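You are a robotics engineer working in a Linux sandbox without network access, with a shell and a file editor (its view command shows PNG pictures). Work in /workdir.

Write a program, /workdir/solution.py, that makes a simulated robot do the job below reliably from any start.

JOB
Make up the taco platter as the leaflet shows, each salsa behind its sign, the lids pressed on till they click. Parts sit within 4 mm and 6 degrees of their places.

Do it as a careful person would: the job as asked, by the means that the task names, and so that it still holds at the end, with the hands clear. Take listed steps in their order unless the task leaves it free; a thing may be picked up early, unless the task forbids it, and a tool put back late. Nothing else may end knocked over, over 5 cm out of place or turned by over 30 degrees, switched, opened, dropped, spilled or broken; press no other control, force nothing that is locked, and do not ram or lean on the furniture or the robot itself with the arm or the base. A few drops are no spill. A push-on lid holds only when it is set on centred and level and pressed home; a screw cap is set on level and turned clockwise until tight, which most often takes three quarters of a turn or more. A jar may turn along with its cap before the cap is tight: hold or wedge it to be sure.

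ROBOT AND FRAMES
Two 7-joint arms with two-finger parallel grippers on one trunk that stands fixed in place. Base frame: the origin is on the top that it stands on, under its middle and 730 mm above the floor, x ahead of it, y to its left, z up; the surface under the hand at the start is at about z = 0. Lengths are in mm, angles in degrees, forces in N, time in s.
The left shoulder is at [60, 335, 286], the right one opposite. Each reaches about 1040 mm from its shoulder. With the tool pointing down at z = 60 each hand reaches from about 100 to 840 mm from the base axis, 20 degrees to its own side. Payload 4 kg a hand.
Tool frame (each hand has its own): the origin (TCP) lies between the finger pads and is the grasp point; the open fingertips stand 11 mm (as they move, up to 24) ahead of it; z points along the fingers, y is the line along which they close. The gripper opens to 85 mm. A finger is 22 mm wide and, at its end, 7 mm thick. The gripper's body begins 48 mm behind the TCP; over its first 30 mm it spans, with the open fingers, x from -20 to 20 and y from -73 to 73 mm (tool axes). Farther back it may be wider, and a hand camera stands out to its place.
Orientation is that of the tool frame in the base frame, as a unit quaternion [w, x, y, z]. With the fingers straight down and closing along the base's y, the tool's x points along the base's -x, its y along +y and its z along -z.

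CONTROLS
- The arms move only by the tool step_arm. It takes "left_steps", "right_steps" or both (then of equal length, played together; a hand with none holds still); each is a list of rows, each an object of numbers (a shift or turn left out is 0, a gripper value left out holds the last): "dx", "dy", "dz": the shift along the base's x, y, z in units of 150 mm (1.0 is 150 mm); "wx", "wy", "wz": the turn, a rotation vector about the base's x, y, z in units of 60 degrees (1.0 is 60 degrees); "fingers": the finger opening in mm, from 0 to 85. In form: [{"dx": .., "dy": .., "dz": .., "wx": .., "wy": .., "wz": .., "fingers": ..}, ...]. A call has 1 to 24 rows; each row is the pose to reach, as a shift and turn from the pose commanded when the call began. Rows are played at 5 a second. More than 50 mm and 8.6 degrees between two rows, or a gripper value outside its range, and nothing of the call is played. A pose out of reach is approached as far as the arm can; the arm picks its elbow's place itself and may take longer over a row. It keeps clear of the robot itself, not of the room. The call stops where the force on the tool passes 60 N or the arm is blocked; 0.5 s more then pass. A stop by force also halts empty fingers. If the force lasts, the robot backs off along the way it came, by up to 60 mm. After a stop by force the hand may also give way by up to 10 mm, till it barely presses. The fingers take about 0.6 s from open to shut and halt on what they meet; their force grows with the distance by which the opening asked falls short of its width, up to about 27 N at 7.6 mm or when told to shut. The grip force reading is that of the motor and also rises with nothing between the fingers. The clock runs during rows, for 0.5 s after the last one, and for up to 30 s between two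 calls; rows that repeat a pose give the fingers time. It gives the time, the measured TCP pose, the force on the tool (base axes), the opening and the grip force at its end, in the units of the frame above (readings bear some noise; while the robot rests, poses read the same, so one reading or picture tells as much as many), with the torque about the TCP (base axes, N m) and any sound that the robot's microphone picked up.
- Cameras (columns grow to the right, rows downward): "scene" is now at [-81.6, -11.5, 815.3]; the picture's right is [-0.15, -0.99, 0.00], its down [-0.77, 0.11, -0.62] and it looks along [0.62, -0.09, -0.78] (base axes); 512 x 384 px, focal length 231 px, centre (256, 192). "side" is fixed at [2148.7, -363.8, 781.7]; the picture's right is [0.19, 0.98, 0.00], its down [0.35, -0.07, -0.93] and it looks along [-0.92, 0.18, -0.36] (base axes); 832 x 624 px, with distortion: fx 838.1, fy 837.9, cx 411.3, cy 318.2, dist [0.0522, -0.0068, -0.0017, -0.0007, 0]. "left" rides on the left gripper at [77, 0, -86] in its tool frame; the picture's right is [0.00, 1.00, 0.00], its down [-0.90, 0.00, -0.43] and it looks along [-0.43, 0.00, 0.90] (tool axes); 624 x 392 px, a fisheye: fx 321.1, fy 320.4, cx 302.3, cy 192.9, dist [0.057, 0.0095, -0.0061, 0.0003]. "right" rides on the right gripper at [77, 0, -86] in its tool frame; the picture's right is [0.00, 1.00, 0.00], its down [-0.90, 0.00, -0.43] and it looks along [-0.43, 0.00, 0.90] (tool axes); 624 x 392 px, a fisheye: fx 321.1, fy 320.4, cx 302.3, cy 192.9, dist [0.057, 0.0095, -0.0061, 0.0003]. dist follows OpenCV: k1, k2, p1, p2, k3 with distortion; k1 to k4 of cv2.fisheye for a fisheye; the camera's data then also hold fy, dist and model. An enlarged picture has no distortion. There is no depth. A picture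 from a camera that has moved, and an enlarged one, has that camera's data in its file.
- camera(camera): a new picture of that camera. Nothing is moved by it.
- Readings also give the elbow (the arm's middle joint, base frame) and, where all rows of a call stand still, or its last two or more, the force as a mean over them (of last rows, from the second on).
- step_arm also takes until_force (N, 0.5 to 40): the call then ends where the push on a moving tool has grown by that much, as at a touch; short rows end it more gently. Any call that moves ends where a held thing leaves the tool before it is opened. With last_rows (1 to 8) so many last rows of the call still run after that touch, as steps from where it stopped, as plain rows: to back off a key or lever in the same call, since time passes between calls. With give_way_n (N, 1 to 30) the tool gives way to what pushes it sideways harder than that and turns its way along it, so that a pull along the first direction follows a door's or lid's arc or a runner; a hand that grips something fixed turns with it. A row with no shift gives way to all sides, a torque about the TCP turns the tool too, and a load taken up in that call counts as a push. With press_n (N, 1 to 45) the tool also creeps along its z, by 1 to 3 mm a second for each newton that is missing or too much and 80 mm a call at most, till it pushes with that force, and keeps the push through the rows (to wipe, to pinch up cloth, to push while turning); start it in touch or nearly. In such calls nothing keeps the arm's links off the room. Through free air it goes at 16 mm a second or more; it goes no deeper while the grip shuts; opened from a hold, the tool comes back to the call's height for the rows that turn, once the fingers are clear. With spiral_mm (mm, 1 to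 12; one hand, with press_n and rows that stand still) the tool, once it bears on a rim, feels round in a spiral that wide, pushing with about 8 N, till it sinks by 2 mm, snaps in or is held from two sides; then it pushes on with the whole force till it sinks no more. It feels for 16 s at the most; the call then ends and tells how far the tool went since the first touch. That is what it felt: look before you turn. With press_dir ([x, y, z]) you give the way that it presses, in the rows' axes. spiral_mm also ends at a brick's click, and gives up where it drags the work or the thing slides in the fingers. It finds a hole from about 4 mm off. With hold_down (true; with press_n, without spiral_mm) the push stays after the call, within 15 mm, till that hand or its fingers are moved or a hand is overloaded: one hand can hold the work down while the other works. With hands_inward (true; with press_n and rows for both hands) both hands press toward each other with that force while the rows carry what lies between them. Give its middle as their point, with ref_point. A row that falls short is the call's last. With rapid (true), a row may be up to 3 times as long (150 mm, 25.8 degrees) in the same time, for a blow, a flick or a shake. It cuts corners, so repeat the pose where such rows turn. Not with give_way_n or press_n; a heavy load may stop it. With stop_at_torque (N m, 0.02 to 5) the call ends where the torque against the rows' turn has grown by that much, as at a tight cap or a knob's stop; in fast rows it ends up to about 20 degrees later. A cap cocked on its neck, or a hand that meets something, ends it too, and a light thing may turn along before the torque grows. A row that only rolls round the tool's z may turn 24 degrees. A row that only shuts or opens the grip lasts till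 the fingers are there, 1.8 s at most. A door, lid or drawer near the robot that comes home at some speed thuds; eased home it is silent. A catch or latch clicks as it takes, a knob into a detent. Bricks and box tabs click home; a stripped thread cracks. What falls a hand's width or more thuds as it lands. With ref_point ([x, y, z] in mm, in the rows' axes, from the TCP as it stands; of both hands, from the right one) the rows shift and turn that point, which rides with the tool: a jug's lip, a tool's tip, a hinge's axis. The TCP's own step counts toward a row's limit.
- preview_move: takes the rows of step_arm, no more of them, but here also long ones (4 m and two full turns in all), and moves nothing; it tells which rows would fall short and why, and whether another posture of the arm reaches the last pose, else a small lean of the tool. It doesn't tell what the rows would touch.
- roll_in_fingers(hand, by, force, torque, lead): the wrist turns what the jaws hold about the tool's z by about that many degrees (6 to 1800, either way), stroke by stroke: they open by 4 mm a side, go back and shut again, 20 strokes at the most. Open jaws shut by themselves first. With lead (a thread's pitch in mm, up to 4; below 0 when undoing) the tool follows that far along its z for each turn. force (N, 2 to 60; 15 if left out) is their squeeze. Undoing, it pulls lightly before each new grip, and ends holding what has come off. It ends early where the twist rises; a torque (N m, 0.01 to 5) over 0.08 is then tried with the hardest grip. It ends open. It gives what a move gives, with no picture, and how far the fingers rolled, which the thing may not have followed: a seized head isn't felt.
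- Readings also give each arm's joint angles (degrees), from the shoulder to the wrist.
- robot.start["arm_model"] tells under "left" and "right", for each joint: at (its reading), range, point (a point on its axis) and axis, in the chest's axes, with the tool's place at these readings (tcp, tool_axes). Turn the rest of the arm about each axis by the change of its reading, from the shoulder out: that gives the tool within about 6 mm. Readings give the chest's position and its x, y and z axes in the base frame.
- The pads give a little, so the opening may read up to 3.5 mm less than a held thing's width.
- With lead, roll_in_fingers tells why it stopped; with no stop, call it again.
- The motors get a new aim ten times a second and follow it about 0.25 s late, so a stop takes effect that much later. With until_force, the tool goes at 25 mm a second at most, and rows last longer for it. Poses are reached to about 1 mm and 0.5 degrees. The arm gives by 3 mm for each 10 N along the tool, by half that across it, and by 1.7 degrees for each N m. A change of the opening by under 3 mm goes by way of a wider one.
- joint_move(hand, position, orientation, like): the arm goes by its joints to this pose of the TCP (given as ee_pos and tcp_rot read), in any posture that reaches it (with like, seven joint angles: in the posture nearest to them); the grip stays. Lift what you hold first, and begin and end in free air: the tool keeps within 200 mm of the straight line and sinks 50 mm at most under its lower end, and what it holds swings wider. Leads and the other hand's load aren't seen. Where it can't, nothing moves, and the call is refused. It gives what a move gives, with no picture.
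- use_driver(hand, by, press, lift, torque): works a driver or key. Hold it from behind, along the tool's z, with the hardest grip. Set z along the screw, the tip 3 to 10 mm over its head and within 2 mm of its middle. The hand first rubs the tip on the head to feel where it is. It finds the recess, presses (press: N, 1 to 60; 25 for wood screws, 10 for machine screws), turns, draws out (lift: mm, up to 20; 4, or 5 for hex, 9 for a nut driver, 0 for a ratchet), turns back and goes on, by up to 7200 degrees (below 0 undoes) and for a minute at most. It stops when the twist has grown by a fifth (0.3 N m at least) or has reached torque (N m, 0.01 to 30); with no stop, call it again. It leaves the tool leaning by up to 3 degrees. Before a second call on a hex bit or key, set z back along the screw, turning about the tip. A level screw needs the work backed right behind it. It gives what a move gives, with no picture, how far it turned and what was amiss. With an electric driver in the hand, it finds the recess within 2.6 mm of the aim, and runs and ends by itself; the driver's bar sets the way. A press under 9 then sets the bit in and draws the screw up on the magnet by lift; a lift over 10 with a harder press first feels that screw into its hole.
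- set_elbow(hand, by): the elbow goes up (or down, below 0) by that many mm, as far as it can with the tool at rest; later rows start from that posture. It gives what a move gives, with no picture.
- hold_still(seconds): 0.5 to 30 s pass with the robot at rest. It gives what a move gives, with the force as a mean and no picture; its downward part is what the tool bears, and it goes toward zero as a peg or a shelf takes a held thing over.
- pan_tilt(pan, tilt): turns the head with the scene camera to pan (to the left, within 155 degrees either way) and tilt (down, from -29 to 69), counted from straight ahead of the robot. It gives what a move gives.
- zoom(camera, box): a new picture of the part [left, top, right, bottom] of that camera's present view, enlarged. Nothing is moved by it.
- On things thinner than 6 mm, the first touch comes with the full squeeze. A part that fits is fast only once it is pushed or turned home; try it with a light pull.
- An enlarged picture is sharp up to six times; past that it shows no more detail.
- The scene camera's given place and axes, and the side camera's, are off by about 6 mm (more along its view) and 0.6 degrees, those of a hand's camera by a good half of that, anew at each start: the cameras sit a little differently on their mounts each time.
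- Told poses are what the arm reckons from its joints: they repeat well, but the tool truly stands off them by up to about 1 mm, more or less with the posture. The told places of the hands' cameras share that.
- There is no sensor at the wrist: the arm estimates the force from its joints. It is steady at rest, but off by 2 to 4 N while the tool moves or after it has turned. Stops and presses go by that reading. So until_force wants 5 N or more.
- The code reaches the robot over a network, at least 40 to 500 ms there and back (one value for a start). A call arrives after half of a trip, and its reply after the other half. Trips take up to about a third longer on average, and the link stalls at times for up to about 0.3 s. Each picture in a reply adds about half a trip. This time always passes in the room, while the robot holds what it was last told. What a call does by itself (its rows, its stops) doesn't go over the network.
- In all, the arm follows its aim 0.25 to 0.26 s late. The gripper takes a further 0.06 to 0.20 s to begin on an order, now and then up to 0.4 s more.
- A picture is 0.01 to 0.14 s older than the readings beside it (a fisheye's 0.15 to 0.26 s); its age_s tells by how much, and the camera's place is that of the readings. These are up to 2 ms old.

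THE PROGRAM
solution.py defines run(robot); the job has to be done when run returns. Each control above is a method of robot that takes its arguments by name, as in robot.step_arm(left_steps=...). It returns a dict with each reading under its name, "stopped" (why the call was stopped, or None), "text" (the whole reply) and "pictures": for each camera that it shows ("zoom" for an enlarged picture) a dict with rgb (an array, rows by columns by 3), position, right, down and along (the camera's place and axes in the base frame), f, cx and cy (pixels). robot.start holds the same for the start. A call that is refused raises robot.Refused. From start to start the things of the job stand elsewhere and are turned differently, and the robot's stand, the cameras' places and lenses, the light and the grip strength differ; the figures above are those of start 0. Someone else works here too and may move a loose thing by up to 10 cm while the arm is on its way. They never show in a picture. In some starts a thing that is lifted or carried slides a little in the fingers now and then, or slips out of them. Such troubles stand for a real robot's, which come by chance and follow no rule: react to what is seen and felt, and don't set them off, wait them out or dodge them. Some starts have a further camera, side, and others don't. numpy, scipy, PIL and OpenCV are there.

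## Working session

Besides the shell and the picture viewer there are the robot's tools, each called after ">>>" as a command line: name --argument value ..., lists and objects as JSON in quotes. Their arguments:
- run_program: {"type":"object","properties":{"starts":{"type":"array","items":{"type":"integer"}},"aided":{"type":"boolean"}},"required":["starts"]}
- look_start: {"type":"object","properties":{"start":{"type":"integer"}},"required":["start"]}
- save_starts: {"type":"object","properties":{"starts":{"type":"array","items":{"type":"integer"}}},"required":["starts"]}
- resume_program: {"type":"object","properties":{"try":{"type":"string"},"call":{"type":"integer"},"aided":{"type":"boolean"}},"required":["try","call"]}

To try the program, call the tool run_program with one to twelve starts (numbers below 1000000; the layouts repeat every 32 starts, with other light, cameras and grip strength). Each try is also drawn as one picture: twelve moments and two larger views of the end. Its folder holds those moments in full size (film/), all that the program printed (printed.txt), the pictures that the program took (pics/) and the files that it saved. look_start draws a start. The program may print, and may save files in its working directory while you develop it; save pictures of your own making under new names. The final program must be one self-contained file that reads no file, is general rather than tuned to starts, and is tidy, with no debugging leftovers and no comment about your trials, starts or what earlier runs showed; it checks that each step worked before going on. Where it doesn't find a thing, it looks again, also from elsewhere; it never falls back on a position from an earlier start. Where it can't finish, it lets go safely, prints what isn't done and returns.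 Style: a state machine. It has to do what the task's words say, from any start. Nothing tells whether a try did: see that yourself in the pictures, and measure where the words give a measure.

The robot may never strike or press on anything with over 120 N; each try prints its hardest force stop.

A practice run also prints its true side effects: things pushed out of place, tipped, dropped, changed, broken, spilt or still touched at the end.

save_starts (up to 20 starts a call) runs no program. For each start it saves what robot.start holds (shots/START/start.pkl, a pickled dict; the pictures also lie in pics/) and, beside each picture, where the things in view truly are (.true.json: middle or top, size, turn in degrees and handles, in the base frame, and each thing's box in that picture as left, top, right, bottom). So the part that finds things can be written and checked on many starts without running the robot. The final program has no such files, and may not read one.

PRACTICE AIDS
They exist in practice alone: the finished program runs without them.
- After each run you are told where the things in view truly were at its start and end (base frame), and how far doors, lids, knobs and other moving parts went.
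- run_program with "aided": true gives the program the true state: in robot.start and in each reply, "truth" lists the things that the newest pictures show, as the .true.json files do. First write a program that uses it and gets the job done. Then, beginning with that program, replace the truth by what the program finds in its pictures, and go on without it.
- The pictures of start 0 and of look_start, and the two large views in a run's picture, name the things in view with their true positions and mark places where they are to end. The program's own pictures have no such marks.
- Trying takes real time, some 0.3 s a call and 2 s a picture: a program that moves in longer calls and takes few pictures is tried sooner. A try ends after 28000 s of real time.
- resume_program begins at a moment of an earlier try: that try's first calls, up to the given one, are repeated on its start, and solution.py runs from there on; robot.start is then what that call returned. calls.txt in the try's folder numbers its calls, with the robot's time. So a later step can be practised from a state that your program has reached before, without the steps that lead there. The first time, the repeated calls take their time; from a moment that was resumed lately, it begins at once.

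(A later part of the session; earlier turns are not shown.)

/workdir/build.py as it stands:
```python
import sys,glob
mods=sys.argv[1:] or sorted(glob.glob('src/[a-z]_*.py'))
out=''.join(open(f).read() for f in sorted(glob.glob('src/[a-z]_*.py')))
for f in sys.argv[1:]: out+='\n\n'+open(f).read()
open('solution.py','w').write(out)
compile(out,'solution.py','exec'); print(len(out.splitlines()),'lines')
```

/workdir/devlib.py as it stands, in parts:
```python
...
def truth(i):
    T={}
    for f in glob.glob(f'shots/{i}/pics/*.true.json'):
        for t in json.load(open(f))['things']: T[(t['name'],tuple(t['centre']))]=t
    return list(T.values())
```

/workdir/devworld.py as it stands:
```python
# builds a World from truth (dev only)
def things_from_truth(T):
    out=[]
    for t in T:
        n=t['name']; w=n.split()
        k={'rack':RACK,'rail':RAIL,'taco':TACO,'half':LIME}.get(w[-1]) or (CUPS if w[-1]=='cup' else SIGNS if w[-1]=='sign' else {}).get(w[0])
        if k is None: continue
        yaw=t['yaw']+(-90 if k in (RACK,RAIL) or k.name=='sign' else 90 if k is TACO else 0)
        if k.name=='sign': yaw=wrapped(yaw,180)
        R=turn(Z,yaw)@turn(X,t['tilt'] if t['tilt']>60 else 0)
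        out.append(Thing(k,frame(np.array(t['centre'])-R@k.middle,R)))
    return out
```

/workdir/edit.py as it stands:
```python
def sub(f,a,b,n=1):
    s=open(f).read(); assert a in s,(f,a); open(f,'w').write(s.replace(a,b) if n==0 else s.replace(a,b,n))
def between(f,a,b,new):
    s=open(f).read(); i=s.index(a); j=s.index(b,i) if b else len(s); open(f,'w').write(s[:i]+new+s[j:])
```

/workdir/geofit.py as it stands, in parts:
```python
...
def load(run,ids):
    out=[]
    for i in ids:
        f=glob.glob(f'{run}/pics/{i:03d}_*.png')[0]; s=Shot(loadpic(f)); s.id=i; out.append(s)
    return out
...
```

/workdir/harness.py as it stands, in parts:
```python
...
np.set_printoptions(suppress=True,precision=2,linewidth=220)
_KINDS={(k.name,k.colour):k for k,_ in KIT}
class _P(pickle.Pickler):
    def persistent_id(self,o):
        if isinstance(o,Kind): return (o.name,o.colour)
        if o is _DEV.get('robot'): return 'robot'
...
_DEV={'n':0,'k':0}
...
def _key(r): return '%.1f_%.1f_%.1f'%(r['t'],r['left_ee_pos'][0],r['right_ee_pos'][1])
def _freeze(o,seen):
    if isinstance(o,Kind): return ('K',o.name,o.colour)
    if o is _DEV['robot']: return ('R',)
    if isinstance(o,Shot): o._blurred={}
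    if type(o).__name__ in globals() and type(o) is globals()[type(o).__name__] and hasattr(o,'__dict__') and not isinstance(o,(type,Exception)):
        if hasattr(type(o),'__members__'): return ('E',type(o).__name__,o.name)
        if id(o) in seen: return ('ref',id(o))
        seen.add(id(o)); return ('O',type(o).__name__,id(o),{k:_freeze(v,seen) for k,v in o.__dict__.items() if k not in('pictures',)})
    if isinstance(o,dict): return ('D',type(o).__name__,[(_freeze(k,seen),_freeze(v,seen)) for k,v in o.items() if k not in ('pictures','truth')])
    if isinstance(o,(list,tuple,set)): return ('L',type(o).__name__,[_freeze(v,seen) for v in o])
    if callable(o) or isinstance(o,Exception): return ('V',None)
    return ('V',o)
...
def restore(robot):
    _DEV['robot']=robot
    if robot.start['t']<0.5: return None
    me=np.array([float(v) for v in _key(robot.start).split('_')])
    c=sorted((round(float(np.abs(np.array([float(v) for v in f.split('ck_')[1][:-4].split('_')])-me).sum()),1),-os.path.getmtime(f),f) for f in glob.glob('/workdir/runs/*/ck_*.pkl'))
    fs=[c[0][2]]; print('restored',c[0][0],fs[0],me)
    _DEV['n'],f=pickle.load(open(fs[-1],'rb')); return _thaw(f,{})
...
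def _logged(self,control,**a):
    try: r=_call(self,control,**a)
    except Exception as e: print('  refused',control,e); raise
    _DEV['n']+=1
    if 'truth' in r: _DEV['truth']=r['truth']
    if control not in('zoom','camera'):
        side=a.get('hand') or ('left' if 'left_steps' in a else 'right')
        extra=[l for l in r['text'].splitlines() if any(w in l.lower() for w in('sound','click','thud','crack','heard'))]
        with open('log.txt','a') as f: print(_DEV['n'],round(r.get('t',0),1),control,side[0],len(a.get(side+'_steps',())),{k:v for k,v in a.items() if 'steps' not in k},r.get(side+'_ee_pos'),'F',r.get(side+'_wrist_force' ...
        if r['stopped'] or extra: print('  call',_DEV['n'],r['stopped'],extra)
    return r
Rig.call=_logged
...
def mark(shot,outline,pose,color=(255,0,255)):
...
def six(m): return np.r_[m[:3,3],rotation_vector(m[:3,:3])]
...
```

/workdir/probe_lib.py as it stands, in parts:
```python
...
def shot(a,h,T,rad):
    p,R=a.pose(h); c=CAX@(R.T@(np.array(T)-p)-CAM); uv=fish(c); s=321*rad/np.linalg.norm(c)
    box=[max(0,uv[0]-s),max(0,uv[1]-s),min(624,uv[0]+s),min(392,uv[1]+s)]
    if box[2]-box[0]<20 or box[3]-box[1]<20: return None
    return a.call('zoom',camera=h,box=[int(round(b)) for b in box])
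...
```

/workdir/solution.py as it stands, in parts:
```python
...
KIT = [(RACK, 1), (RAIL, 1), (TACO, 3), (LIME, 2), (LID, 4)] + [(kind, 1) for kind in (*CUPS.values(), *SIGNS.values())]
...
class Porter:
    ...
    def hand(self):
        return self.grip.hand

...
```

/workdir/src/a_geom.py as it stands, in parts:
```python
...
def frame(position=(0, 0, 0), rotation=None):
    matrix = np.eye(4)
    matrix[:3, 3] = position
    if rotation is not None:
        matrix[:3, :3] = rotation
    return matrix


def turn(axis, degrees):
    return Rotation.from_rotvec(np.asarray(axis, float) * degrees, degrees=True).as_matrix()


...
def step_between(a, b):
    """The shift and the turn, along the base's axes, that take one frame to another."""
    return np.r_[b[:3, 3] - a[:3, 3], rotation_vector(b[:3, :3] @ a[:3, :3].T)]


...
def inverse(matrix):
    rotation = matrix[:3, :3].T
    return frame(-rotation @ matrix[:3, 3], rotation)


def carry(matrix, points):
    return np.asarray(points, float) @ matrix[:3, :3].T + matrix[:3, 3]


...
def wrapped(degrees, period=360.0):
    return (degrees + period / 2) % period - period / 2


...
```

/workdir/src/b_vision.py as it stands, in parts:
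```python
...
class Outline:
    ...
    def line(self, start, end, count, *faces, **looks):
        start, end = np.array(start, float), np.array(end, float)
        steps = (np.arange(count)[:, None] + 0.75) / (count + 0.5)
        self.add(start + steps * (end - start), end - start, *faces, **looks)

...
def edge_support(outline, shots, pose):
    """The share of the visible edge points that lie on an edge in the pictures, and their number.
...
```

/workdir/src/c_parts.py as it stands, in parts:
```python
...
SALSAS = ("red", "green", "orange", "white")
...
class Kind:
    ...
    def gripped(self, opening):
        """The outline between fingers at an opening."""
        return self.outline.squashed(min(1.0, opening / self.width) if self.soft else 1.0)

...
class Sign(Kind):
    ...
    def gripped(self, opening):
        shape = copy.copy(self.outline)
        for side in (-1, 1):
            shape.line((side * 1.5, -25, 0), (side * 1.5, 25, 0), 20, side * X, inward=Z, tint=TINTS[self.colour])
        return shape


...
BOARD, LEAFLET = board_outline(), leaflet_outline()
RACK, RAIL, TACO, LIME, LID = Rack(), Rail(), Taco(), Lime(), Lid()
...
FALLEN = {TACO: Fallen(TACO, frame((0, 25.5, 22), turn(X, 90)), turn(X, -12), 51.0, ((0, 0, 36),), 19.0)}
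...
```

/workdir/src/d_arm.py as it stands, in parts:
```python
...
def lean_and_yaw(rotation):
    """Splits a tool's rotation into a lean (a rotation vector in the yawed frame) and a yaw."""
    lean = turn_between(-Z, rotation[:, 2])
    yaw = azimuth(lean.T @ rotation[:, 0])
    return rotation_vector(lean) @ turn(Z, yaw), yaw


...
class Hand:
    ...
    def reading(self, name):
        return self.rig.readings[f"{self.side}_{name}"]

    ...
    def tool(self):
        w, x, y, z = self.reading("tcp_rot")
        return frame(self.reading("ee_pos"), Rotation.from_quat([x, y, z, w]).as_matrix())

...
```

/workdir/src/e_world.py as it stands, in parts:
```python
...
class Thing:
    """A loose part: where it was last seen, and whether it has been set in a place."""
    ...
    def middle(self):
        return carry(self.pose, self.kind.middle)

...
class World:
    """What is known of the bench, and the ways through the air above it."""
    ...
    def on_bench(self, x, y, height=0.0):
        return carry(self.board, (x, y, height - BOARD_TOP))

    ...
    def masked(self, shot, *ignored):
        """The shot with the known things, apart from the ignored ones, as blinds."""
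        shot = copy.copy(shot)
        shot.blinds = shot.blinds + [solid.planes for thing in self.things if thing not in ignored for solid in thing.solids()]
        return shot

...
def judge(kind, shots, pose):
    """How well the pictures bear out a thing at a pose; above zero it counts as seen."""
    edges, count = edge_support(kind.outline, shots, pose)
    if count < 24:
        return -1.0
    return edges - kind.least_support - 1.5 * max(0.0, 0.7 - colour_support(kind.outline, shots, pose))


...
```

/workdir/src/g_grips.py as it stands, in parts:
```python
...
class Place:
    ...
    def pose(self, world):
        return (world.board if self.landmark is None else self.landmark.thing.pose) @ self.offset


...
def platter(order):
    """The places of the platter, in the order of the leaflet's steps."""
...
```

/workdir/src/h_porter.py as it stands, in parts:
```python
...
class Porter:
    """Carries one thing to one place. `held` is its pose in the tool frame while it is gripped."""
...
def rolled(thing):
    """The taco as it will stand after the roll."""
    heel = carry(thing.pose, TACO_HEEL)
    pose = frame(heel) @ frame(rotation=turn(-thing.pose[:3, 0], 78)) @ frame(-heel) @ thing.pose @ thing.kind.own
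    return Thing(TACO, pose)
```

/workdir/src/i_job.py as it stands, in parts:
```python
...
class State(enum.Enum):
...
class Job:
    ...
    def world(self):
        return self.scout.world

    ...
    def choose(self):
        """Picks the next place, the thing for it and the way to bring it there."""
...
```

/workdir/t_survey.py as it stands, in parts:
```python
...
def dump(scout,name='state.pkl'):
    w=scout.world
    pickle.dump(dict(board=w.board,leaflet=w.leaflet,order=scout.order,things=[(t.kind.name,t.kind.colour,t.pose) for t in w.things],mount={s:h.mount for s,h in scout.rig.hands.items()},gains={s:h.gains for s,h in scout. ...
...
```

```bash
cd /workdir && ls runs/017_start2/film | head -20; cat > t_job.py <<'E'
def dbg(*a):
    with open('dbg.txt','a') as f: print(*a,file=f)
def vs_truth(thing):
    T=_DEV.get('truth') or []
    if not T or thing.kind is LID: return ''
    t=min(T,key=lambda t:np.linalg.norm(np.array(t['centre'])-thing.middle))
    return '| %s d=%s tilt %.1f/%s'%(t['name'],(thing.middle-t['centre']).round(1),thing.tilt,t['tilt'])
def _wrap():
    global measure
    m,sl,sp,ph,cg=measure,Porter.see_load,Porter.see_place,Porter.press_home,Porter.take
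    def measure(thing,shots,world):
        b=thing.pose.copy()
        try: m(thing,shots,world)
        finally:
            s=world.masked(shots[-1],thing); mark(s,thing.kind.outline,thing.pose)
            dbg('  measure',s.id,thing.kind.title,six(inverse(b)@thing.pose).round(1),'merit %.2f'%judge(thing.kind,[s],thing.pose),vs_truth(thing))
    def see_load(self,shot):
        b=self.held.copy()
        try: sl(self,shot)
        finally:
            o=self.kind.gripped(self.hand.opening); p=shot.tool@self.held; mark(shot,o,p)
            dbg('  load',shot.id,six(inverse(b)@self.held).round(1),'sup %.2f'%edge_support(o,[shot],p)[0],vs_truth(self.thing))
    def see_place(self,shots):
        place=self.place; r=sp(self,shots); l=place.landmark.thing if place.landmark else None; o=l.kind.outline if l else BOARD
        s=self.world.masked(shots[-1],l,self.thing); mark(s,o,r@inverse(place.offset),(0,255,0))
        dbg('  place',six(inverse(place.pose(self.world))@r).round(1),np.round(edge_support(o,[s],r@inverse(place.offset)),2)); return r
    def press_home(self,goal):
        a=step_between(goal,self.hand.tool)[:3].round(1); f=self.hand.force; r=ph(self,goal); dbg('  seated',a,f,step_between(goal,self.hand.tool)[:3].round(1),self.hand.rig.sounds,r); return r
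    def take(self):
        g=self.grip; dbg('  grip',g.hand.side,'lean',-lean_and_yaw(g.hold[:3,:3])[0][1].round(),'cost %.1f'%g.cost,g.take_spin,g.put_spin,g.take_gap,g.put_gap,self.place.name)
        try: cg(self)
        finally: dbg('  width',self.hand.opening,self.hand.reading('finger_force'))
    Porter.see_load,Porter.see_place,Porter.press_home,Porter.take=see_load,see_place,press_home,take
    for st in State:
        if st is State.DONE: continue
        def w(self,f=getattr(Job,st.name.lower()),st=st):
            if st in (State.CHOOSE,State.ROLL,State.PUT,State.RELEASE,State.INSPECT):
                pickle.dump((_DEV['n'],_freeze(self,set())),open('ck_%s.pkl'%_key(self.rig.readings),'wb'))
            t0=time.process_time(); n=_DEV['n']; t=self.rig.readings['t']
            if st is not State.CHOOSE: dbg(st.name,'@',n,'t',round(t))
            try: return f(self)
            except Setback as e: dbg('  SETBACK',e); print(self.place and self.place.name,'@',_DEV['n'],end=': '); raise
            finally:
                _DEV['cpu']=_DEV.get('cpu',0)+time.process_time()-t0
                if st is State.CHOOSE: dbg('CHOOSE @',n,'t',round(t),self.place and self.place.name,'cpu %.1f'%(time.process_time()-t0))
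                if st in(State.SURVEY,State.SEARCH) and self.world:
                    dbg('  board',self.world.board[:3,3].round(1),self.scout.order,[h.mount[:3,3].round(1) for h in self.hands])
                    for th in self.world.things:
                        if st is State.SURVEY or th.kind is self.place.kind: dbg('   ',th.kind.title,th.middle.round(),round(th.tilt),vs_truth(th))
        setattr(Job,st.name.lower(),w)
_wrap()
def run(robot):
    w0=time.time(); job=restore(robot)
    if job:
        job.rig.readings.update(robot.start)
        for h in job.hands: h.aim=h.tool
        job.failed_grips=collections.defaultdict(list,job.failed_grips)
    else: job=Job(robot)
    try: job.run()
    finally: print('t',round(job.rig.readings['t']),'calls',_DEV['n'],'cpu',round(_DEV.get('cpu',0)),'real',round(time.time()-w0))
E
python - <<'E'
from edit import *
sub('harness.py',"        if r['stopped'] or extra: print('  call',_DEV['n'],r['stopped'],extra)\n","        if r['stopped'] and 'until_force' not in a or r.get('heard'): dbg('  call',_DEV['n'],r['stopped'],r.get('heard'))\n")
between('harness.py','class _P(','_DEV={','')
sub('harness.py',"    if 'truth' in r: _DEV['truth']=r['truth']","    if r.get('truth'): _DEV['truth']=r['truth']")
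sub('harness.py',"_KINDS={(k.name,k.colour):k for k,_ in KIT}","_kk=lambda k:(k.name+'F'*isinstance(k,Fallen),k.colour)\n_KINDS={_kk(k):k for k in [k for k,_ in KIT]+list(FALLEN.values())}")
sub('harness.py',"return ('K',o.name,o.colour)","return ('K',*_kk(o))")
E
cat > p1.py <<'E'
from geofit import *
from devlib import truth
import time
exec(open('devworld.py').read())
class R: pass
def setup(i):
    r=R(); r.start=pickle.load(open(f'shots/{i}/start.pkl','rb')); job=Job(r); T=truth(i)
    b=[t for t in T if 'board' in t['name']][0]
    w=World(frame(b['centre'],turn(Z,wrapped(b['yaw']-90,180)))); w.things=things_from_truth(T)
    w.leaflet=frame(w.on_bench(-260,0,3),turn(Y,-30))
    w.things+=[Thing(LID,frame(w.on_bench(x,y,12))) for x in (-188,-100) for y in (235,322)]
    job.scout.world=w; job.places=platter(SALSAS)
    def clutter(side):
        P=[w.on_bench(x,y)[:2] for x in np.arange(-240,131,5) for y in (-460,460)]+[w.on_bench(x,y)[:2] for x in (-240,130) for y in np.arange(-460,461,5)]
        P+=[w.on_bench(x,y)[:2] for x in np.arange(-110,111,5) for y in (-170,170)]+[w.on_bench(x,y)[:2] for x in (-110,110) for y in np.arange(-170,171,5)]
        P+=[w.on_bench(x,y+d)[:2] for x in np.arange(10,71,5) for y in (-240,-320,-400) for d in (-16,16)]+[w.on_bench(x,y)[:2] for x in (-165,-90,-15,60) for y in np.arange(385,446,5)]
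        for t in w.things: P+=list(carry(t.pose,t.kind.outline.point)[:,:2])
        P=np.array(P); P=P[(P[:,1]-w.board[1,3])*side>-10]
        return np.column_stack([P,np.full(len(P),30),np.zeros(len(P))])
    job.scout.clutter=clutter
    return job,w
if __name__=='__main__':
  for i in map(int,sys.argv[1:]):
    job,w=setup(i); t0=time.time(); line=[]
    for n in range(30):
        try: st=job.choose()
        except Setback as e: st=None
        if st is State.INSPECT: break
        p=job.place
        if st is not State.APPROACH:
            line.append(p.kind.name+(':absent' if st else ':NONE')); p.thing=Thing(p.kind,p.pose(w)); p.thing.place=p; w.things.append(p.thing); continue
        po=job.porter; g=po.grip; t=po.thing
        if g.cost>8 or po.place is not p: line.append(p.kind.name[:3]+':%s%.0f/%.0f'%(g.hand.side[0].upper(),-lean_and_yaw(g.hold[:3,:3])[0][1],g.cost)+('' if po.place is p else '>%s%s'%('F'*isinstance(t.kind,Fallen),po.place.offset[:2,3].round())))
        t.pose=po.place.pose(w)
        if po.place is p: t.place=p; p.thing=t
        elif t.kind is FALLEN[TACO]: t.kind,t.pose=TACO,rolled(t).pose
        t.restore()
    print(i,w.board[:2,3],' '.join(line),round(time.time()-t0),flush=True)
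E
python build.py harness.py t_job.py; (OMP_NUM_THREADS=1 timeout 500 python p1.py 12 13 16 18 23 3 > /tmp/a.txt 2>&1 & OMP_NUM_THREADS=1 timeout 500 python p1.py 26 29 30 14 28 20 >/tmp/b.txt 2>&1; wait; cat /tmp/a.txt /tmp/b.txt)
```

```text
00_541s.png
01_541s.png
02_571s.png
03_571s.png
04_601s.png
05_601s.png
06_633s.png
07_633s.png
08_667s.png
09_667s.png
10_696s.png
11_696s.png
2172 lines
12 [615.  25.] tac:R5/10>F[-150. -240.] cup:L-0/4>F[-172.  100.] cup:L48/8 33
13 [665. -25.] tac:R-0/3>F[-150. -300.] sig:L42/10 sig:L26/9 8
16 [565. -25.] tac:R5/31>F[-158. -323.] 8
18 [615. -25.] cup:L20/8>F[-172.  100.] cup:L48/8 28
23 [ 665. -125.] taco:NONE sig:L26/3>[ 99. 111.] sig:L26/5>[ 99. 111.] 7
3 [715. -75.] lid:L26/8 sig:L37/7>[99. 37.] sig:L42/19 5
26 [665. -25.] tac:R-0/2>F[-150. -320.] sig:L42/10 sig:L26/9 9
29 [565. -25.] tac:R-5/4>F[-158. -283.] 8
30 [ 665. -125.] cup:L-48/18 sig:L26/3>[ 99. 111.] sig:L26/5>[ 99. 111.] 10
14 [ 665. -125.] sig:L26/4>[ 99. 111.] sig:L26/5>[ 99. 111.] 8
28 [715. -75.] lid:L26/8 sig:L37/7>[99. 37.] sig:L42/19 10
20 [626.  74.]  9
```

>>> run_program --starts '[33,36,37,38]' --aided true

```text
start 33: the program ran to its end; ended at 1217 s after 628 calls; force stops 0; side effects: none; picture: runs/018_start33/film.png
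truly, at the start (base frame, mm): serving board middle [665.0, -25.0, 28.0], turned 90.0 degrees; steel taco rack middle [410.0, -405.0, 27.0], turned 58.0 degrees; black salsa rail middle [480.0, -25.0, 19.0], turned 90.0 degrees; beef taco middle [697.0, -507.0, 26.0], turned -92.0 degrees; beef taco middle [705.0, -345.0, 38.0], turned 90.0 degrees; beef taco middle [705.0, -265.0, 38.0], turned 90.0 degrees; lime half middle [584.0, -473.0, 24.0], turned -76.0 degrees; lime half middle [565.0, -394.0, 24.0], turned 83.0 degrees; red salsa cup middle [655.0, 210.0, 33.0], turned 90.0 degrees; red salsa sign middle [650.0, 390.0, 34.0], turned 90.0 degrees; green salsa cup middle [740.0, 210.0, 33.0], turned 90.0 degrees; green salsa sign middle [500.0, 390.0, 34.0], turned 90.0 degrees; orange salsa cup middle [549.0, 484.0, 21.0], turned 176.0 degrees; orange salsa sign middle [725.0, 390.0, 34.0], turned 90.0 degrees; white salsa cup middle [731.0, 489.0, 21.0], turned 133.0 degrees; white salsa sign middle [575.0, 390.0, 34.0], turned 90.0 degrees
truly, at the end (base frame, mm): serving board middle [665.0, -25.0, 28.0], turned 90.0 degrees; steel taco rack middle [617.0, -66.0, 44.0], turned 90.0 degrees; black salsa rail middle [718.0, -25.0, 35.0], turned 90.0 degrees; beef taco middle [618.0, -132.0, 57.0], turned -90.0 degrees; beef taco middle [617.0, -66.0, 57.0], turned 90.0 degrees; beef taco middle [617.0, 1.0, 57.0], turned 90.0 degrees; lime half middle [585.0, 103.0, 40.0], turned -16.0 degrees; lime half middle [647.0, 102.0, 40.0], turned 113.0 degrees; red salsa cup middle [718.0, -135.0, 49.0], turned 61.0 degrees; red salsa sign middle [765.0, -136.0, 50.0], turned 90.0 degrees; green salsa cup middle [718.0, -63.0, 49.0], turned 75.0 degrees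; green salsa sign middle [498.0, 391.0, 34.0], turned 90.0 degrees; orange salsa cup middle [717.0, 12.0, 49.0], turned 56.0 degrees; orange salsa sign middle [725.0, 390.0, 34.0], turned 90.0 degrees; white salsa cup middle [719.0, 87.0, 49.0], turned 88.0 degrees; white salsa sign middle [575.0, 390.0, 34.0], turned 90.0 degrees
The red sign is off its place and is set anew.
green sign @ 403: Setback in PUT: the left arm fell short.
green sign @ 429: Setback in PUT: the left arm fell short.
green sign @ 454: Setback in PUT: the left arm fell short.
green sign @ 480: Setback in PUT: the left arm fell short.
green sign @ 506: Setback in PUT: the left arm fell short.
green sign @ 531: Setback in PUT: the left arm fell short.
green sign @ 558: Setback in PUT: the left arm fell short.
green sign @ 584: Setback in PUT: the left arm fell short.
green sign @ 607: Setback in PUT: the left arm fell short.
green sign @ 624: Setback in APPROACH: the green sign cannot be gripped as planned.
Not done: green sign, orange sign, white sign.
t 1217 calls 628 cpu 131 real 1889

start 36: the program did not end by itself; ended at 71 s after 36 calls; force stops 0; side effects: none; picture: runs/018_start36/film.png
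truly, at the start (base frame, mm): serving board middle [627.0, -66.0, 28.0], turned 91.0 degrees; steel taco rack middle [381.0, -402.0, 27.0], turned 17.0 degrees; black salsa rail middle [442.0, -68.0, 19.0], turned 91.0 degrees; beef taco middle [672.0, -513.0, 38.0], turned 113.0 degrees; beef taco middle [671.0, -385.0, 38.0], turned 91.0 degrees; beef taco middle [670.0, -305.0, 38.0], turned 91.0 degrees; lime half middle [556.0, -378.0, 24.0], turned 23.0 degrees; lime half middle [543.0, -545.0, 14.0], turned -74.0 degrees; red salsa cup middle [679.0, 272.0, 33.0], turned 3.0 degrees; red salsa sign middle [606.0, 349.0, 34.0], turned 91.0 degrees; green salsa cup middle [612.0, 193.0, 33.0], turned 93.0 degrees; green salsa sign middle [456.0, 347.0, 34.0], turned 91.0 degrees; orange salsa cup middle [571.0, 426.0, 21.0], turned 10.0 degrees; orange salsa sign middle [681.0, 350.0, 34.0], turned 91.0 degrees; white salsa cup middle [727.0, 423.0, 21.0], turned 80.0 degrees; white salsa sign middle [531.0, 348.0, 34.0], turned 91.0 degrees
truly, at the end (base frame, mm): serving board middle [627.0, -66.0, 28.0], turned 91.0 degrees; steel taco rack middle [381.0, -402.0, 27.0], turned 17.0 degrees; black salsa rail middle [442.0, -68.0, 19.0], turned 91.0 degrees; beef taco middle [672.0, -513.0, 38.0], turned 113.0 degrees; beef taco middle [671.0, -385.0, 38.0], turned 91.0 degrees; beef taco middle [670.0, -305.0, 38.0], turned 91.0 degrees; lime half middle [556.0, -378.0, 24.0], turned 23.0 degrees; lime half middle [543.0, -545.0, 14.0], turned -74.0 degrees; red salsa cup middle [679.0, 272.0, 33.0], turned 3.0 degrees; red salsa sign middle [606.0, 349.0, 34.0], turned 91.0 degrees; green salsa cup middle [612.0, 193.0, 33.0], turned 93.0 degrees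; green salsa sign middle [456.0, 347.0, 34.0], turned 91.0 degrees; orange salsa cup middle [571.0, 426.0, 21.0], turned 10.0 degrees; orange salsa sign middle [681.0, 350.0, 34.0], turned 91.0 degrees; white salsa cup middle [727.0, 423.0, 21.0], turned 80.0 degrees; white salsa sign middle [531.0, 348.0, 34.0], turned 91.0 degrees

start 37: the program ran to its end; ended at 1266 s after 690 calls; force stops 0; side effects: none; picture: runs/018_start37/film.png
truly, at the start (base frame, mm): serving board middle [573.0, -16.0, 28.0], turned 90.0 degrees; steel taco rack middle [295.0, -305.0, 25.0], turned -170.0 degrees; black salsa rail middle [388.0, -17.0, 19.0], turned 90.0 degrees; beef taco middle [615.0, -416.0, 38.0], turned 90.0 degrees; beef taco middle [614.0, -336.0, 38.0], turned 90.0 degrees; beef taco middle [614.0, -256.0, 38.0], turned 90.0 degrees; lime half middle [505.0, -506.0, 12.0], turned -63.0 degrees; lime half middle [589.0, -496.0, 12.0], turned -56.0 degrees; red salsa cup middle [562.0, 219.0, 33.0], turned 90.0 degrees; red salsa sign middle [556.0, 399.0, 34.0], turned 90.0 degrees; green salsa cup middle [647.0, 219.0, 33.0], turned 90.0 degrees; green salsa sign middle [406.0, 398.0, 34.0], turned 90.0 degrees; orange salsa cup middle [567.0, 327.0, 33.0], turned 170.0 degrees; orange salsa sign middle [631.0, 399.0, 34.0], turned 90.0 degrees; white salsa cup middle [454.0, 476.0, 21.0], turned -113.0 degrees; white salsa sign middle [481.0, 398.0, 34.0], turned 90.0 degrees
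truly, at the end (base frame, mm): serving board middle [573.0, -16.0, 28.0], turned 90.0 degrees; steel taco rack middle [526.0, -58.0, 44.0], turned 90.0 degrees; black salsa rail middle [626.0, -17.0, 35.0], turned 90.0 degrees; beef taco middle [526.0, -124.0, 57.0], turned 90.0 degrees; beef taco middle [526.0, -59.0, 57.0], turned 90.0 degrees; beef taco middle [525.0, 8.0, 57.0], turned 90.0 degrees; lime half middle [492.0, 111.0, 40.0], turned -92.0 degrees; lime half middle [553.0, 110.0, 40.0], turned 12.0 degrees; red salsa cup middle [626.0, -128.0, 49.0], turned 59.0 degrees; red salsa sign middle [673.0, -126.0, 50.0], turned 90.0 degrees; green salsa cup middle [626.0, -54.0, 49.0], turned 75.0 degrees; green salsa sign middle [673.0, -53.0, 50.0], turned 90.0 degrees; orange salsa cup middle [627.0, 20.0, 49.0], turned 161.0 degrees; orange salsa sign middle [671.0, 22.0, 50.0], turned 91.0 degrees; white salsa cup middle [625.0, 95.0, 49.0], turned -98.0 degrees; white salsa sign middle [670.0, 96.0, 50.0], turned 90.0 degrees
rail @ 59: Setback in APPROACH: the right arm fell short.
rail @ 61: Setback in SEARCH: the right arm fell short.
rail @ 64: Setback in RECOVER: the right arm was stopped (stopped in row 8 (right hand): the arm was blocked (upper arm on something outside); the commanded pose is now the measured one).
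rail @ 73: Setback in SEARCH: the right arm fell short.
rail @ 76: Setback in RECOVER: the right arm was stopped (stopped in row 8 (right hand): the arm was blocked (upper arm on something outside); the commanded pose is now the measured one).
taco 3 @ 184: Setback in TAKE: the right arm was stopped (stopped in row 8 (right hand): the held thing left the tool; the commanded pose is now the measured one).
lime 1 @ 226: Setback in PUT: the right arm was stopped (stopped in row 13 (right hand): the held thing left the tool; the commanded pose is now the measured one).
The orange cup is off its place and is set anew.
The orange cup is off its place and is set anew.
The orange cup is off its place and is set anew.
The orange cup is off its place and is set anew.
The green sign is off its place and is set anew.
The green sign is off its place and is set anew.
The green sign is off its place and is set anew.
The platter is made up.
t 1266 calls 690 cpu 137 real 2005

start 38: the program did not end by itself; ended at 66 s after 38 calls; force stops 0; side effects: none; picture: runs/018_start38/film.png
truly, at the start (base frame, mm): serving board middle [615.0, -75.0, 28.0], turned 90.0 degrees; steel taco rack middle [386.0, -447.0, 28.0], turned -115.0 degrees; black salsa rail middle [428.0, -101.0, 19.0], turned -89.0 degrees; beef taco middle [670.0, -530.0, 38.0], turned -92.0 degrees; beef taco middle [655.0, -395.0, 38.0], turned 90.0 degrees; beef taco middle [655.0, -315.0, 38.0], turned 90.0 degrees; lime half middle [563.0, -507.0, 24.0], turned 121.0 degrees; lime half middle [530.0, -380.0, 24.0], turned 90.0 degrees; red salsa cup middle [603.0, 237.0, 33.0], turned 128.0 degrees; red salsa sign middle [600.0, 340.0, 34.0], turned 90.0 degrees; green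 salsa cup middle [731.0, 343.0, 33.0], turned 51.0 degrees; green salsa sign middle [450.0, 340.0, 34.0], turned 90.0 degrees; orange salsa cup middle [529.0, 429.0, 21.0], turned -105.0 degrees; orange salsa sign middle [675.0, 340.0, 34.0], turned 90.0 degrees; white salsa cup middle [625.0, 421.0, 21.0], turned -7.0 degrees; white salsa sign middle [525.0, 340.0, 34.0], turned 90.0 degrees
truly, at the end (base frame, mm): serving board middle [615.0, -75.0, 28.0], turned 90.0 degrees; steel taco rack middle [386.0, -447.0, 28.0], turned -115.0 degrees; black salsa rail middle [428.0, -101.0, 19.0], turned -89.0 degrees; beef taco middle [670.0, -530.0, 38.0], turned -92.0 degrees; beef taco middle [655.0, -395.0, 38.0], turned 90.0 degrees; beef taco middle [655.0, -315.0, 38.0], turned 90.0 degrees; lime half middle [563.0, -507.0, 24.0], turned 121.0 degrees; lime half middle [530.0, -380.0, 24.0], turned 90.0 degrees; red salsa cup middle [603.0, 237.0, 33.0], turned 128.0 degrees; red salsa sign middle [600.0, 340.0, 34.0], turned 90.0 degrees; green salsa cup middle [731.0, 343.0, 33.0], turned 51.0 degrees; green salsa sign middle [450.0, 340.0, 34.0], turned 90.0 degrees; orange salsa cup middle [529.0, 429.0, 21.0], turned -105.0 degrees; orange salsa sign middle [675.0, 340.0, 34.0], turned 90.0 degrees; white salsa cup middle [625.0, 421.0, 21.0], turned -7.0 degrees; white salsa sign middle [525.0, 340.0, 34.0], turned 90.0 degrees
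```

```bash
cd /workdir; free -m; cat /sys/fs/cgroup/memory.max /sys/fs/cgroup/memory.peak /sys/fs/cgroup/memory.events 2>/dev/null; cat runs/018_start36/printed.txt; tail -3 runs/018_start36/log.txt; du -sh runs; df -h /workdir | tail -1; head -120 runs/018_start37/dbg.txt | cut -c1-170
```

```text
               total        used        free      shared  buff/cache   available
Mem:            3984         350        2926          13         929        3633
Swap:              0           0           0
31 62.8 step_arm l 14 {} [612.0, -55.9, 311.2] F [-0.4, 2.1, -3.6] w 85.2 0.0 elb [303. 158. 583.] None []
33 67.0 step_arm l 12 {} [406.4, 302.9, 309.0] F [-0.9, 0.4, -2.6] w 85.2 0.1 elb [104. 323. 704.] None []
35 70.5 step_arm l 8 {} [666.6, 307.0, 309.3] F [-1.3, 0.7, -3.9] w 85.2 0.1 elb [355. 301. 585.] None []
1.6G	runs
/dev/vda        252G  3.1G   79G   4% /
SURVEY @ 0 t 0
  board [573.3 -16.2  28. ] ['red', 'green', 'orange', 'white'] [array([-2.6,  0.9,  2.4]), array([-0.6, -2.4,  5.2])]
    rack [ 295. -304.   24.] 4 | steel taco rack d=[ 0.1  0.5 -1.1] tilt 3.8/4
    rail [388. -17.  19.] 2 | black salsa rail d=[ 0.4 -0.   0. ] tilt 2.1/0
    taco [ 616. -416.   38.] 0 | beef taco d=[ 0.5  0.2 -0.4] tilt 0.0/0
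    taco [ 615. -336.   37.] 0 | beef taco d=[ 0.9  0.1 -0.6] tilt 0.0/0
    taco [ 617. -253.   33.] 5 | beef taco d=[ 2.6  2.9 -4.9] tilt 5.3/0
    lime [ 589. -496.   12.] 0 | lime half d=[0.2 0.2 0. ] tilt 0.0/0
    lime [ 506. -505.   12.] 0 | lime half d=[0.8 0.8 0.1] tilt 0.0/0
    lid [473. 220.  18.] 0 
    lid [385. 307.  18.] 0 
    lid [384. 218.  18.] 0 
    lid [473. 306.  18.] 0 
    red cup [561. 222.  27.] 2 | red salsa cup d=[-1.2  3.4 -6.2] tilt 1.8/0
    green cup [649. 220.  33.] 0 | green salsa cup d=[ 1.6  0.5 -0.2] tilt 0.0/0
    orange cup [568. 327.  33.] 0 | orange salsa cup d=[ 1.1 -0.5 -0.2] tilt 0.0/0
    white cup [454. 475.  21.] 0 | white salsa cup d=[ 0.3 -0.7  0. ] tilt 0.1/0
    red sign [556. 399.  34.] 0 | red salsa sign d=[ 0.3 -0.5 -0.1] tilt 0.0/0
    green sign [407. 399.  34.] 0 | green salsa sign d=[ 0.9  1.  -0. ] tilt 0.0/0
    orange sign [631. 399.  34.] 0 | orange salsa sign d=[ 0.4  0.4 -0. ] tilt 0.0/0
    white sign [482. 400.  34.] 0 | white salsa sign d=[ 0.9  1.8 -0.1] tilt 0.0/0
CHOOSE @ 36 t 69 rack cpu 0.2
APPROACH @ 36 t 69
  measure 40 rack [ 0.6 -0.1 -0.5  0.9  0.6  0.3] merit 0.38 | steel taco rack d=[-0.  -0.3 -1.6] tilt 4.6/4
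  measure 44 rack [-0.  -0.2  0.6 -0.1  0.  -0. ] merit 0.36 | steel taco rack d=[-0.2 -0.3 -0.9] tilt 4.4/4
TAKE @ 44 t 86
  grip right lean 18.0 cost 13.4 180.0 0.0 9.0 9.0 rack
  width 34.8 31.4
PUT @ 49 t 98
  load 51 [-0.1  0.4  0.9  0.1  0.  -0.2] sup 0.62 | steel taco rack d=[ 0.1  0.4 -0.5] tilt 0.4/1
  place [-0.3  0.   0.2  0.  -0.  -0. ] [  0.53 458.  ]
  load 53 [-0.2 -0.  -0.2 -0.1  0.2 -0. ] sup 0.65 | steel taco rack d=[-0.3  0.4 -0.6] tilt 0.2/1
  place [-0.3 -0.   0.   0.  -0.1 -0. ] [  0.6 342. ]
  seated [0.2 0.5 0.6] [-0.7 -0.1 -2.4] [0.2 0.5 0.6]  True
RELEASE @ 55 t 113
  measure 58 rack [ 0.5  0.1 -0.2 -0.3 -0.   0. ] merit 0.40 | steel taco rack d=[-0.3 -0.3 -0.9] tilt 0.3/0
CHOOSE @ 58 t 117 rail cpu 0.0
APPROACH @ 58 t 117
  SETBACK the right arm fell short
RECOVER @ 59 t 120
SEARCH @ 60 t 122
  SETBACK the right arm fell short
  board [573.3 -16.2  28. ] ['red', 'green', 'orange', 'white'] [array([-2.6,  0.9,  2.4]), array([-0.6, -2.4,  5.2])]
RECOVER @ 61 t 124
  call 64 stopped in row 8 (right hand): the arm was blocked (upper arm on something outside); the commanded pose is now the measured one None
  SETBACK the right arm was stopped (stopped in row 8 (right hand): the arm was blocked (upper arm on something outside); the commanded pose is now the measured one)
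RECOVER @ 64 t 129
CHOOSE @ 67 t 136 rail cpu 0.0
SEARCH @ 67 t 136
  SETBACK the right arm fell short
  board [573.3 -16.2  28. ] ['red', 'green', 'orange', 'white'] [array([-2.6,  0.9,  2.4]), array([-0.6, -2.4,  5.2])]
RECOVER @ 73 t 148
  call 76 stopped in row 8 (right hand): the arm was blocked (upper arm on something outside); the commanded pose is now the measured one None
  SETBACK the right arm was stopped (stopped in row 8 (right hand): the arm was blocked (upper arm on something outside); the commanded pose is now the measured one)
RECOVER @ 76 t 155
CHOOSE @ 79 t 161 rail cpu 0.0
SEARCH @ 79 t 161
  board [573.3 -16.2  28. ] ['red', 'green', 'orange', 'white'] [array([-2.6,  0.9,  2.4]), array([-0.6, -2.4,  5.2])]
    rail [388. -17.  19.] 0 | black salsa rail d=[-0.4 -0.5 -0.1] tilt 0.1/0
CHOOSE @ 94 t 198 rail cpu 0.0
APPROACH @ 94 t 198
  measure 96 rail [ 0.8  0.4 -0.3 -0.1 -0.1  0.2] merit 0.34 | black salsa rail d=[ 0.3 -0.  -0.4] tilt 0.1/0
  measure 99 rail [-0.1 -0.1 -0.1 -0.1 -0.  -0. ] merit 0.31 | black salsa rail d=[ 0.3 -0.2 -0.4] tilt 0.2/0
TAKE @ 99 t 212
  grip left lean 6.0 cost 0.9 0.0 0.0 9.0 9.0 rail
  width 24.5 26.7
PUT @ 106 t 229
  load 108 [-0.8  0.8 -0.2  0.2 -0.3  0.1] sup 0.80 | black salsa rail d=[-0.1 -0.2  0.2] tilt 0.5/0
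  place [-0.1 -0.3  0.3 -0.  -0.   0. ] [  0.5 304. ]
  load 110 [ 0.7  0.2 -0.1 -0.2  0.1  0. ] sup 0.72 | black salsa rail d=[ 0.5 -0.2  0. ] tilt 0.2/1
  place [-0.2 -0.6  0.1 -0.  -0.1  0.1] [  0.61 297.  ]
  load 115 [-0.2 -0.1  0.5  0.  -0.   0.1] sup 0.74 | black salsa rail d=[ 0.2 -0.1  0.5] tilt 0.2/0
  place [-0.2 -0.7  0.3 -0.  -0.1  0.1] [  0.61 289.  ]
  seated [ 0.5 -0.4 -0.1] [ 0.2 -0.5  2. ] [ 0.5 -0.4 -0.1]  True
RELEASE @ 117 t 246
  measure 120 rail [ 1.  -0.5 -0.6 -0.   0.1  0.1] merit 0.28 | black salsa rail d=[ 0.1 -0.1 -0.3] tilt 0.0/0
CHOOSE @ 120 t 250 taco 1 cpu 0.0
APPROACH @ 120 t 250
  measure 123 taco [-0.8 -2.8  4.  -1.1 -5.2 -0.2] merit 0.57 | beef taco d=[-0.1  0.6 -0.8] tilt 0.0/0
  measure 126 taco [ 0.1 -0.1 -0.1  0.  -0.  -0. ] merit 0.55 | beef taco d=[-0.   0.5 -0.9] tilt 0.0/0
TAKE @ 126 t 262
  grip right lean -0.0 cost 0.3 0.0 0.0 9.0 9.0 taco 1
  width 41.5 9.3
PUT @ 133 t 276
  load 135 [ 0.3  0.1  0.8 -0.3  0.8  0.1] sup 0.87 | beef taco d=[0.3 0.4 0.2] tilt 0.9/0
  place [-0.   0.5  0.6  0.  -0.   0.1] [  0.62 225.  ]
  load 137 [-0.3  0.1  0.1 -0.1 -0.2  0. ] sup 0.89 | beef taco d=[0.9 0.7 0.7] tilt 0.4/1
  place [-0.1  0.4  0.6  0.   0.   0.1] [  0.59 189.  ]
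  seated [0.2 0.1 0.7] [0.  0.2 1.1] [0.2 0.1 0.7]  True
RELEASE @ 138 t 286
  measure 141 taco [-0.4 -0.2 -0.8  0.2 -0.5 -0.1] merit 0.52 | beef taco d=[-0.4  0.4 -1.2] tilt 0.6/0
CHOOSE @ 141 t 290 taco 2 cpu 0.0
APPROACH @ 141 t 290
  measure 143 taco [-0.3  0.2 -0.4  0.  -0.  -0.1] merit 0.56 | beef taco d=[ 0.6  0.3 -0.9] tilt 0.0/0
  measure 146 taco [-0.1 -0.  -0.   0.  -0.  -0. ] merit 0.55 | beef taco d=[ 0.4  0.2 -1. ] tilt 0.1/0
TAKE @ 146 t 298
  grip right lean -0.0 cost 0.2 0.0 0.0 9.0 9.0 taco 2
  width 41.5 9.8
PUT @ 153 t 311
  load 155 [ 0.2 -0.1  0.7 -0.3  0.9 -0.1] sup 0.88 | beef taco d=[0.6 0.7 0.1] tilt 1.0/1
  place [ 0.1  0.6  0.3  0.1 -0.   0.1] [  0.58 224.  ]
  load 160 [-0.1  0.  -0.2 -0.3 -1.4  0. ] sup 0.87 | beef taco d=[ 0.2  0.  -0.5] tilt 1.7/1
  place [ 0.1  0.5  0.3  0.1 -0.   0.1] [  0.58 201.  ]
  load 165 [ 0.1 -0.   0.4  0.1  1.   0.2] sup 0.90 | beef taco d=[0.7 0.4 0.5] tilt 0.9/1
  place [-0.1  0.1 -0.4 -0.   0.   0. ] [  0.61 197.  ]
  load 167 [ 0.1 -0.1  0.   0.   0.1 -0. ] sup 0.89 | beef taco d=[0.5 0.  0.8] tilt 0.3/0
  place [ 0.  -0.  -0.2 -0.   0.   0. ] [  0.61 197.  ]
  seated [ 0.6 -0.3  1. ] [-0.1  0.8  0.3] [ 0.6 -0.3  1. ]  True
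RELEASE @ 170 t 336
  measure 173 taco [-0.3  0.4 -0.2  0.3 -0.4 -0. ] merit 0.51 | beef taco d=[-0.8  1.  -1.2] tilt 0.5/0
CHOOSE @ 173 t 340 taco 3 cpu 0.0
APPROACH @ 173 t 340
  measure 175 taco [-0.5  0.1 -0.5  0.  -0.1 -0.3] merit 0.55 | beef taco d=[-0.   0.3 -1. ] tilt 0.0/0
  measure 178 taco [-0.1  0.  -0.1 -0.  -0.   0. ] merit 0.56 | beef taco d=[-0.2  0.3 -1.1] tilt 0.1/0
TAKE @ 178 t 347
  grip right lean -0.0 cost 0.2 0.0 0.0 9.0 9.0 taco 3
  call 184 stopped in row 8 (right hand): the held thing left the tool; the commanded pose is now the measured one None
  width 38.0 0.1
  SETBACK the right arm was stopped (stopped in row 8 (right hand): the held thing left the tool; the commanded pose is now the measured one)
RECOVER @ 184 t 360
```

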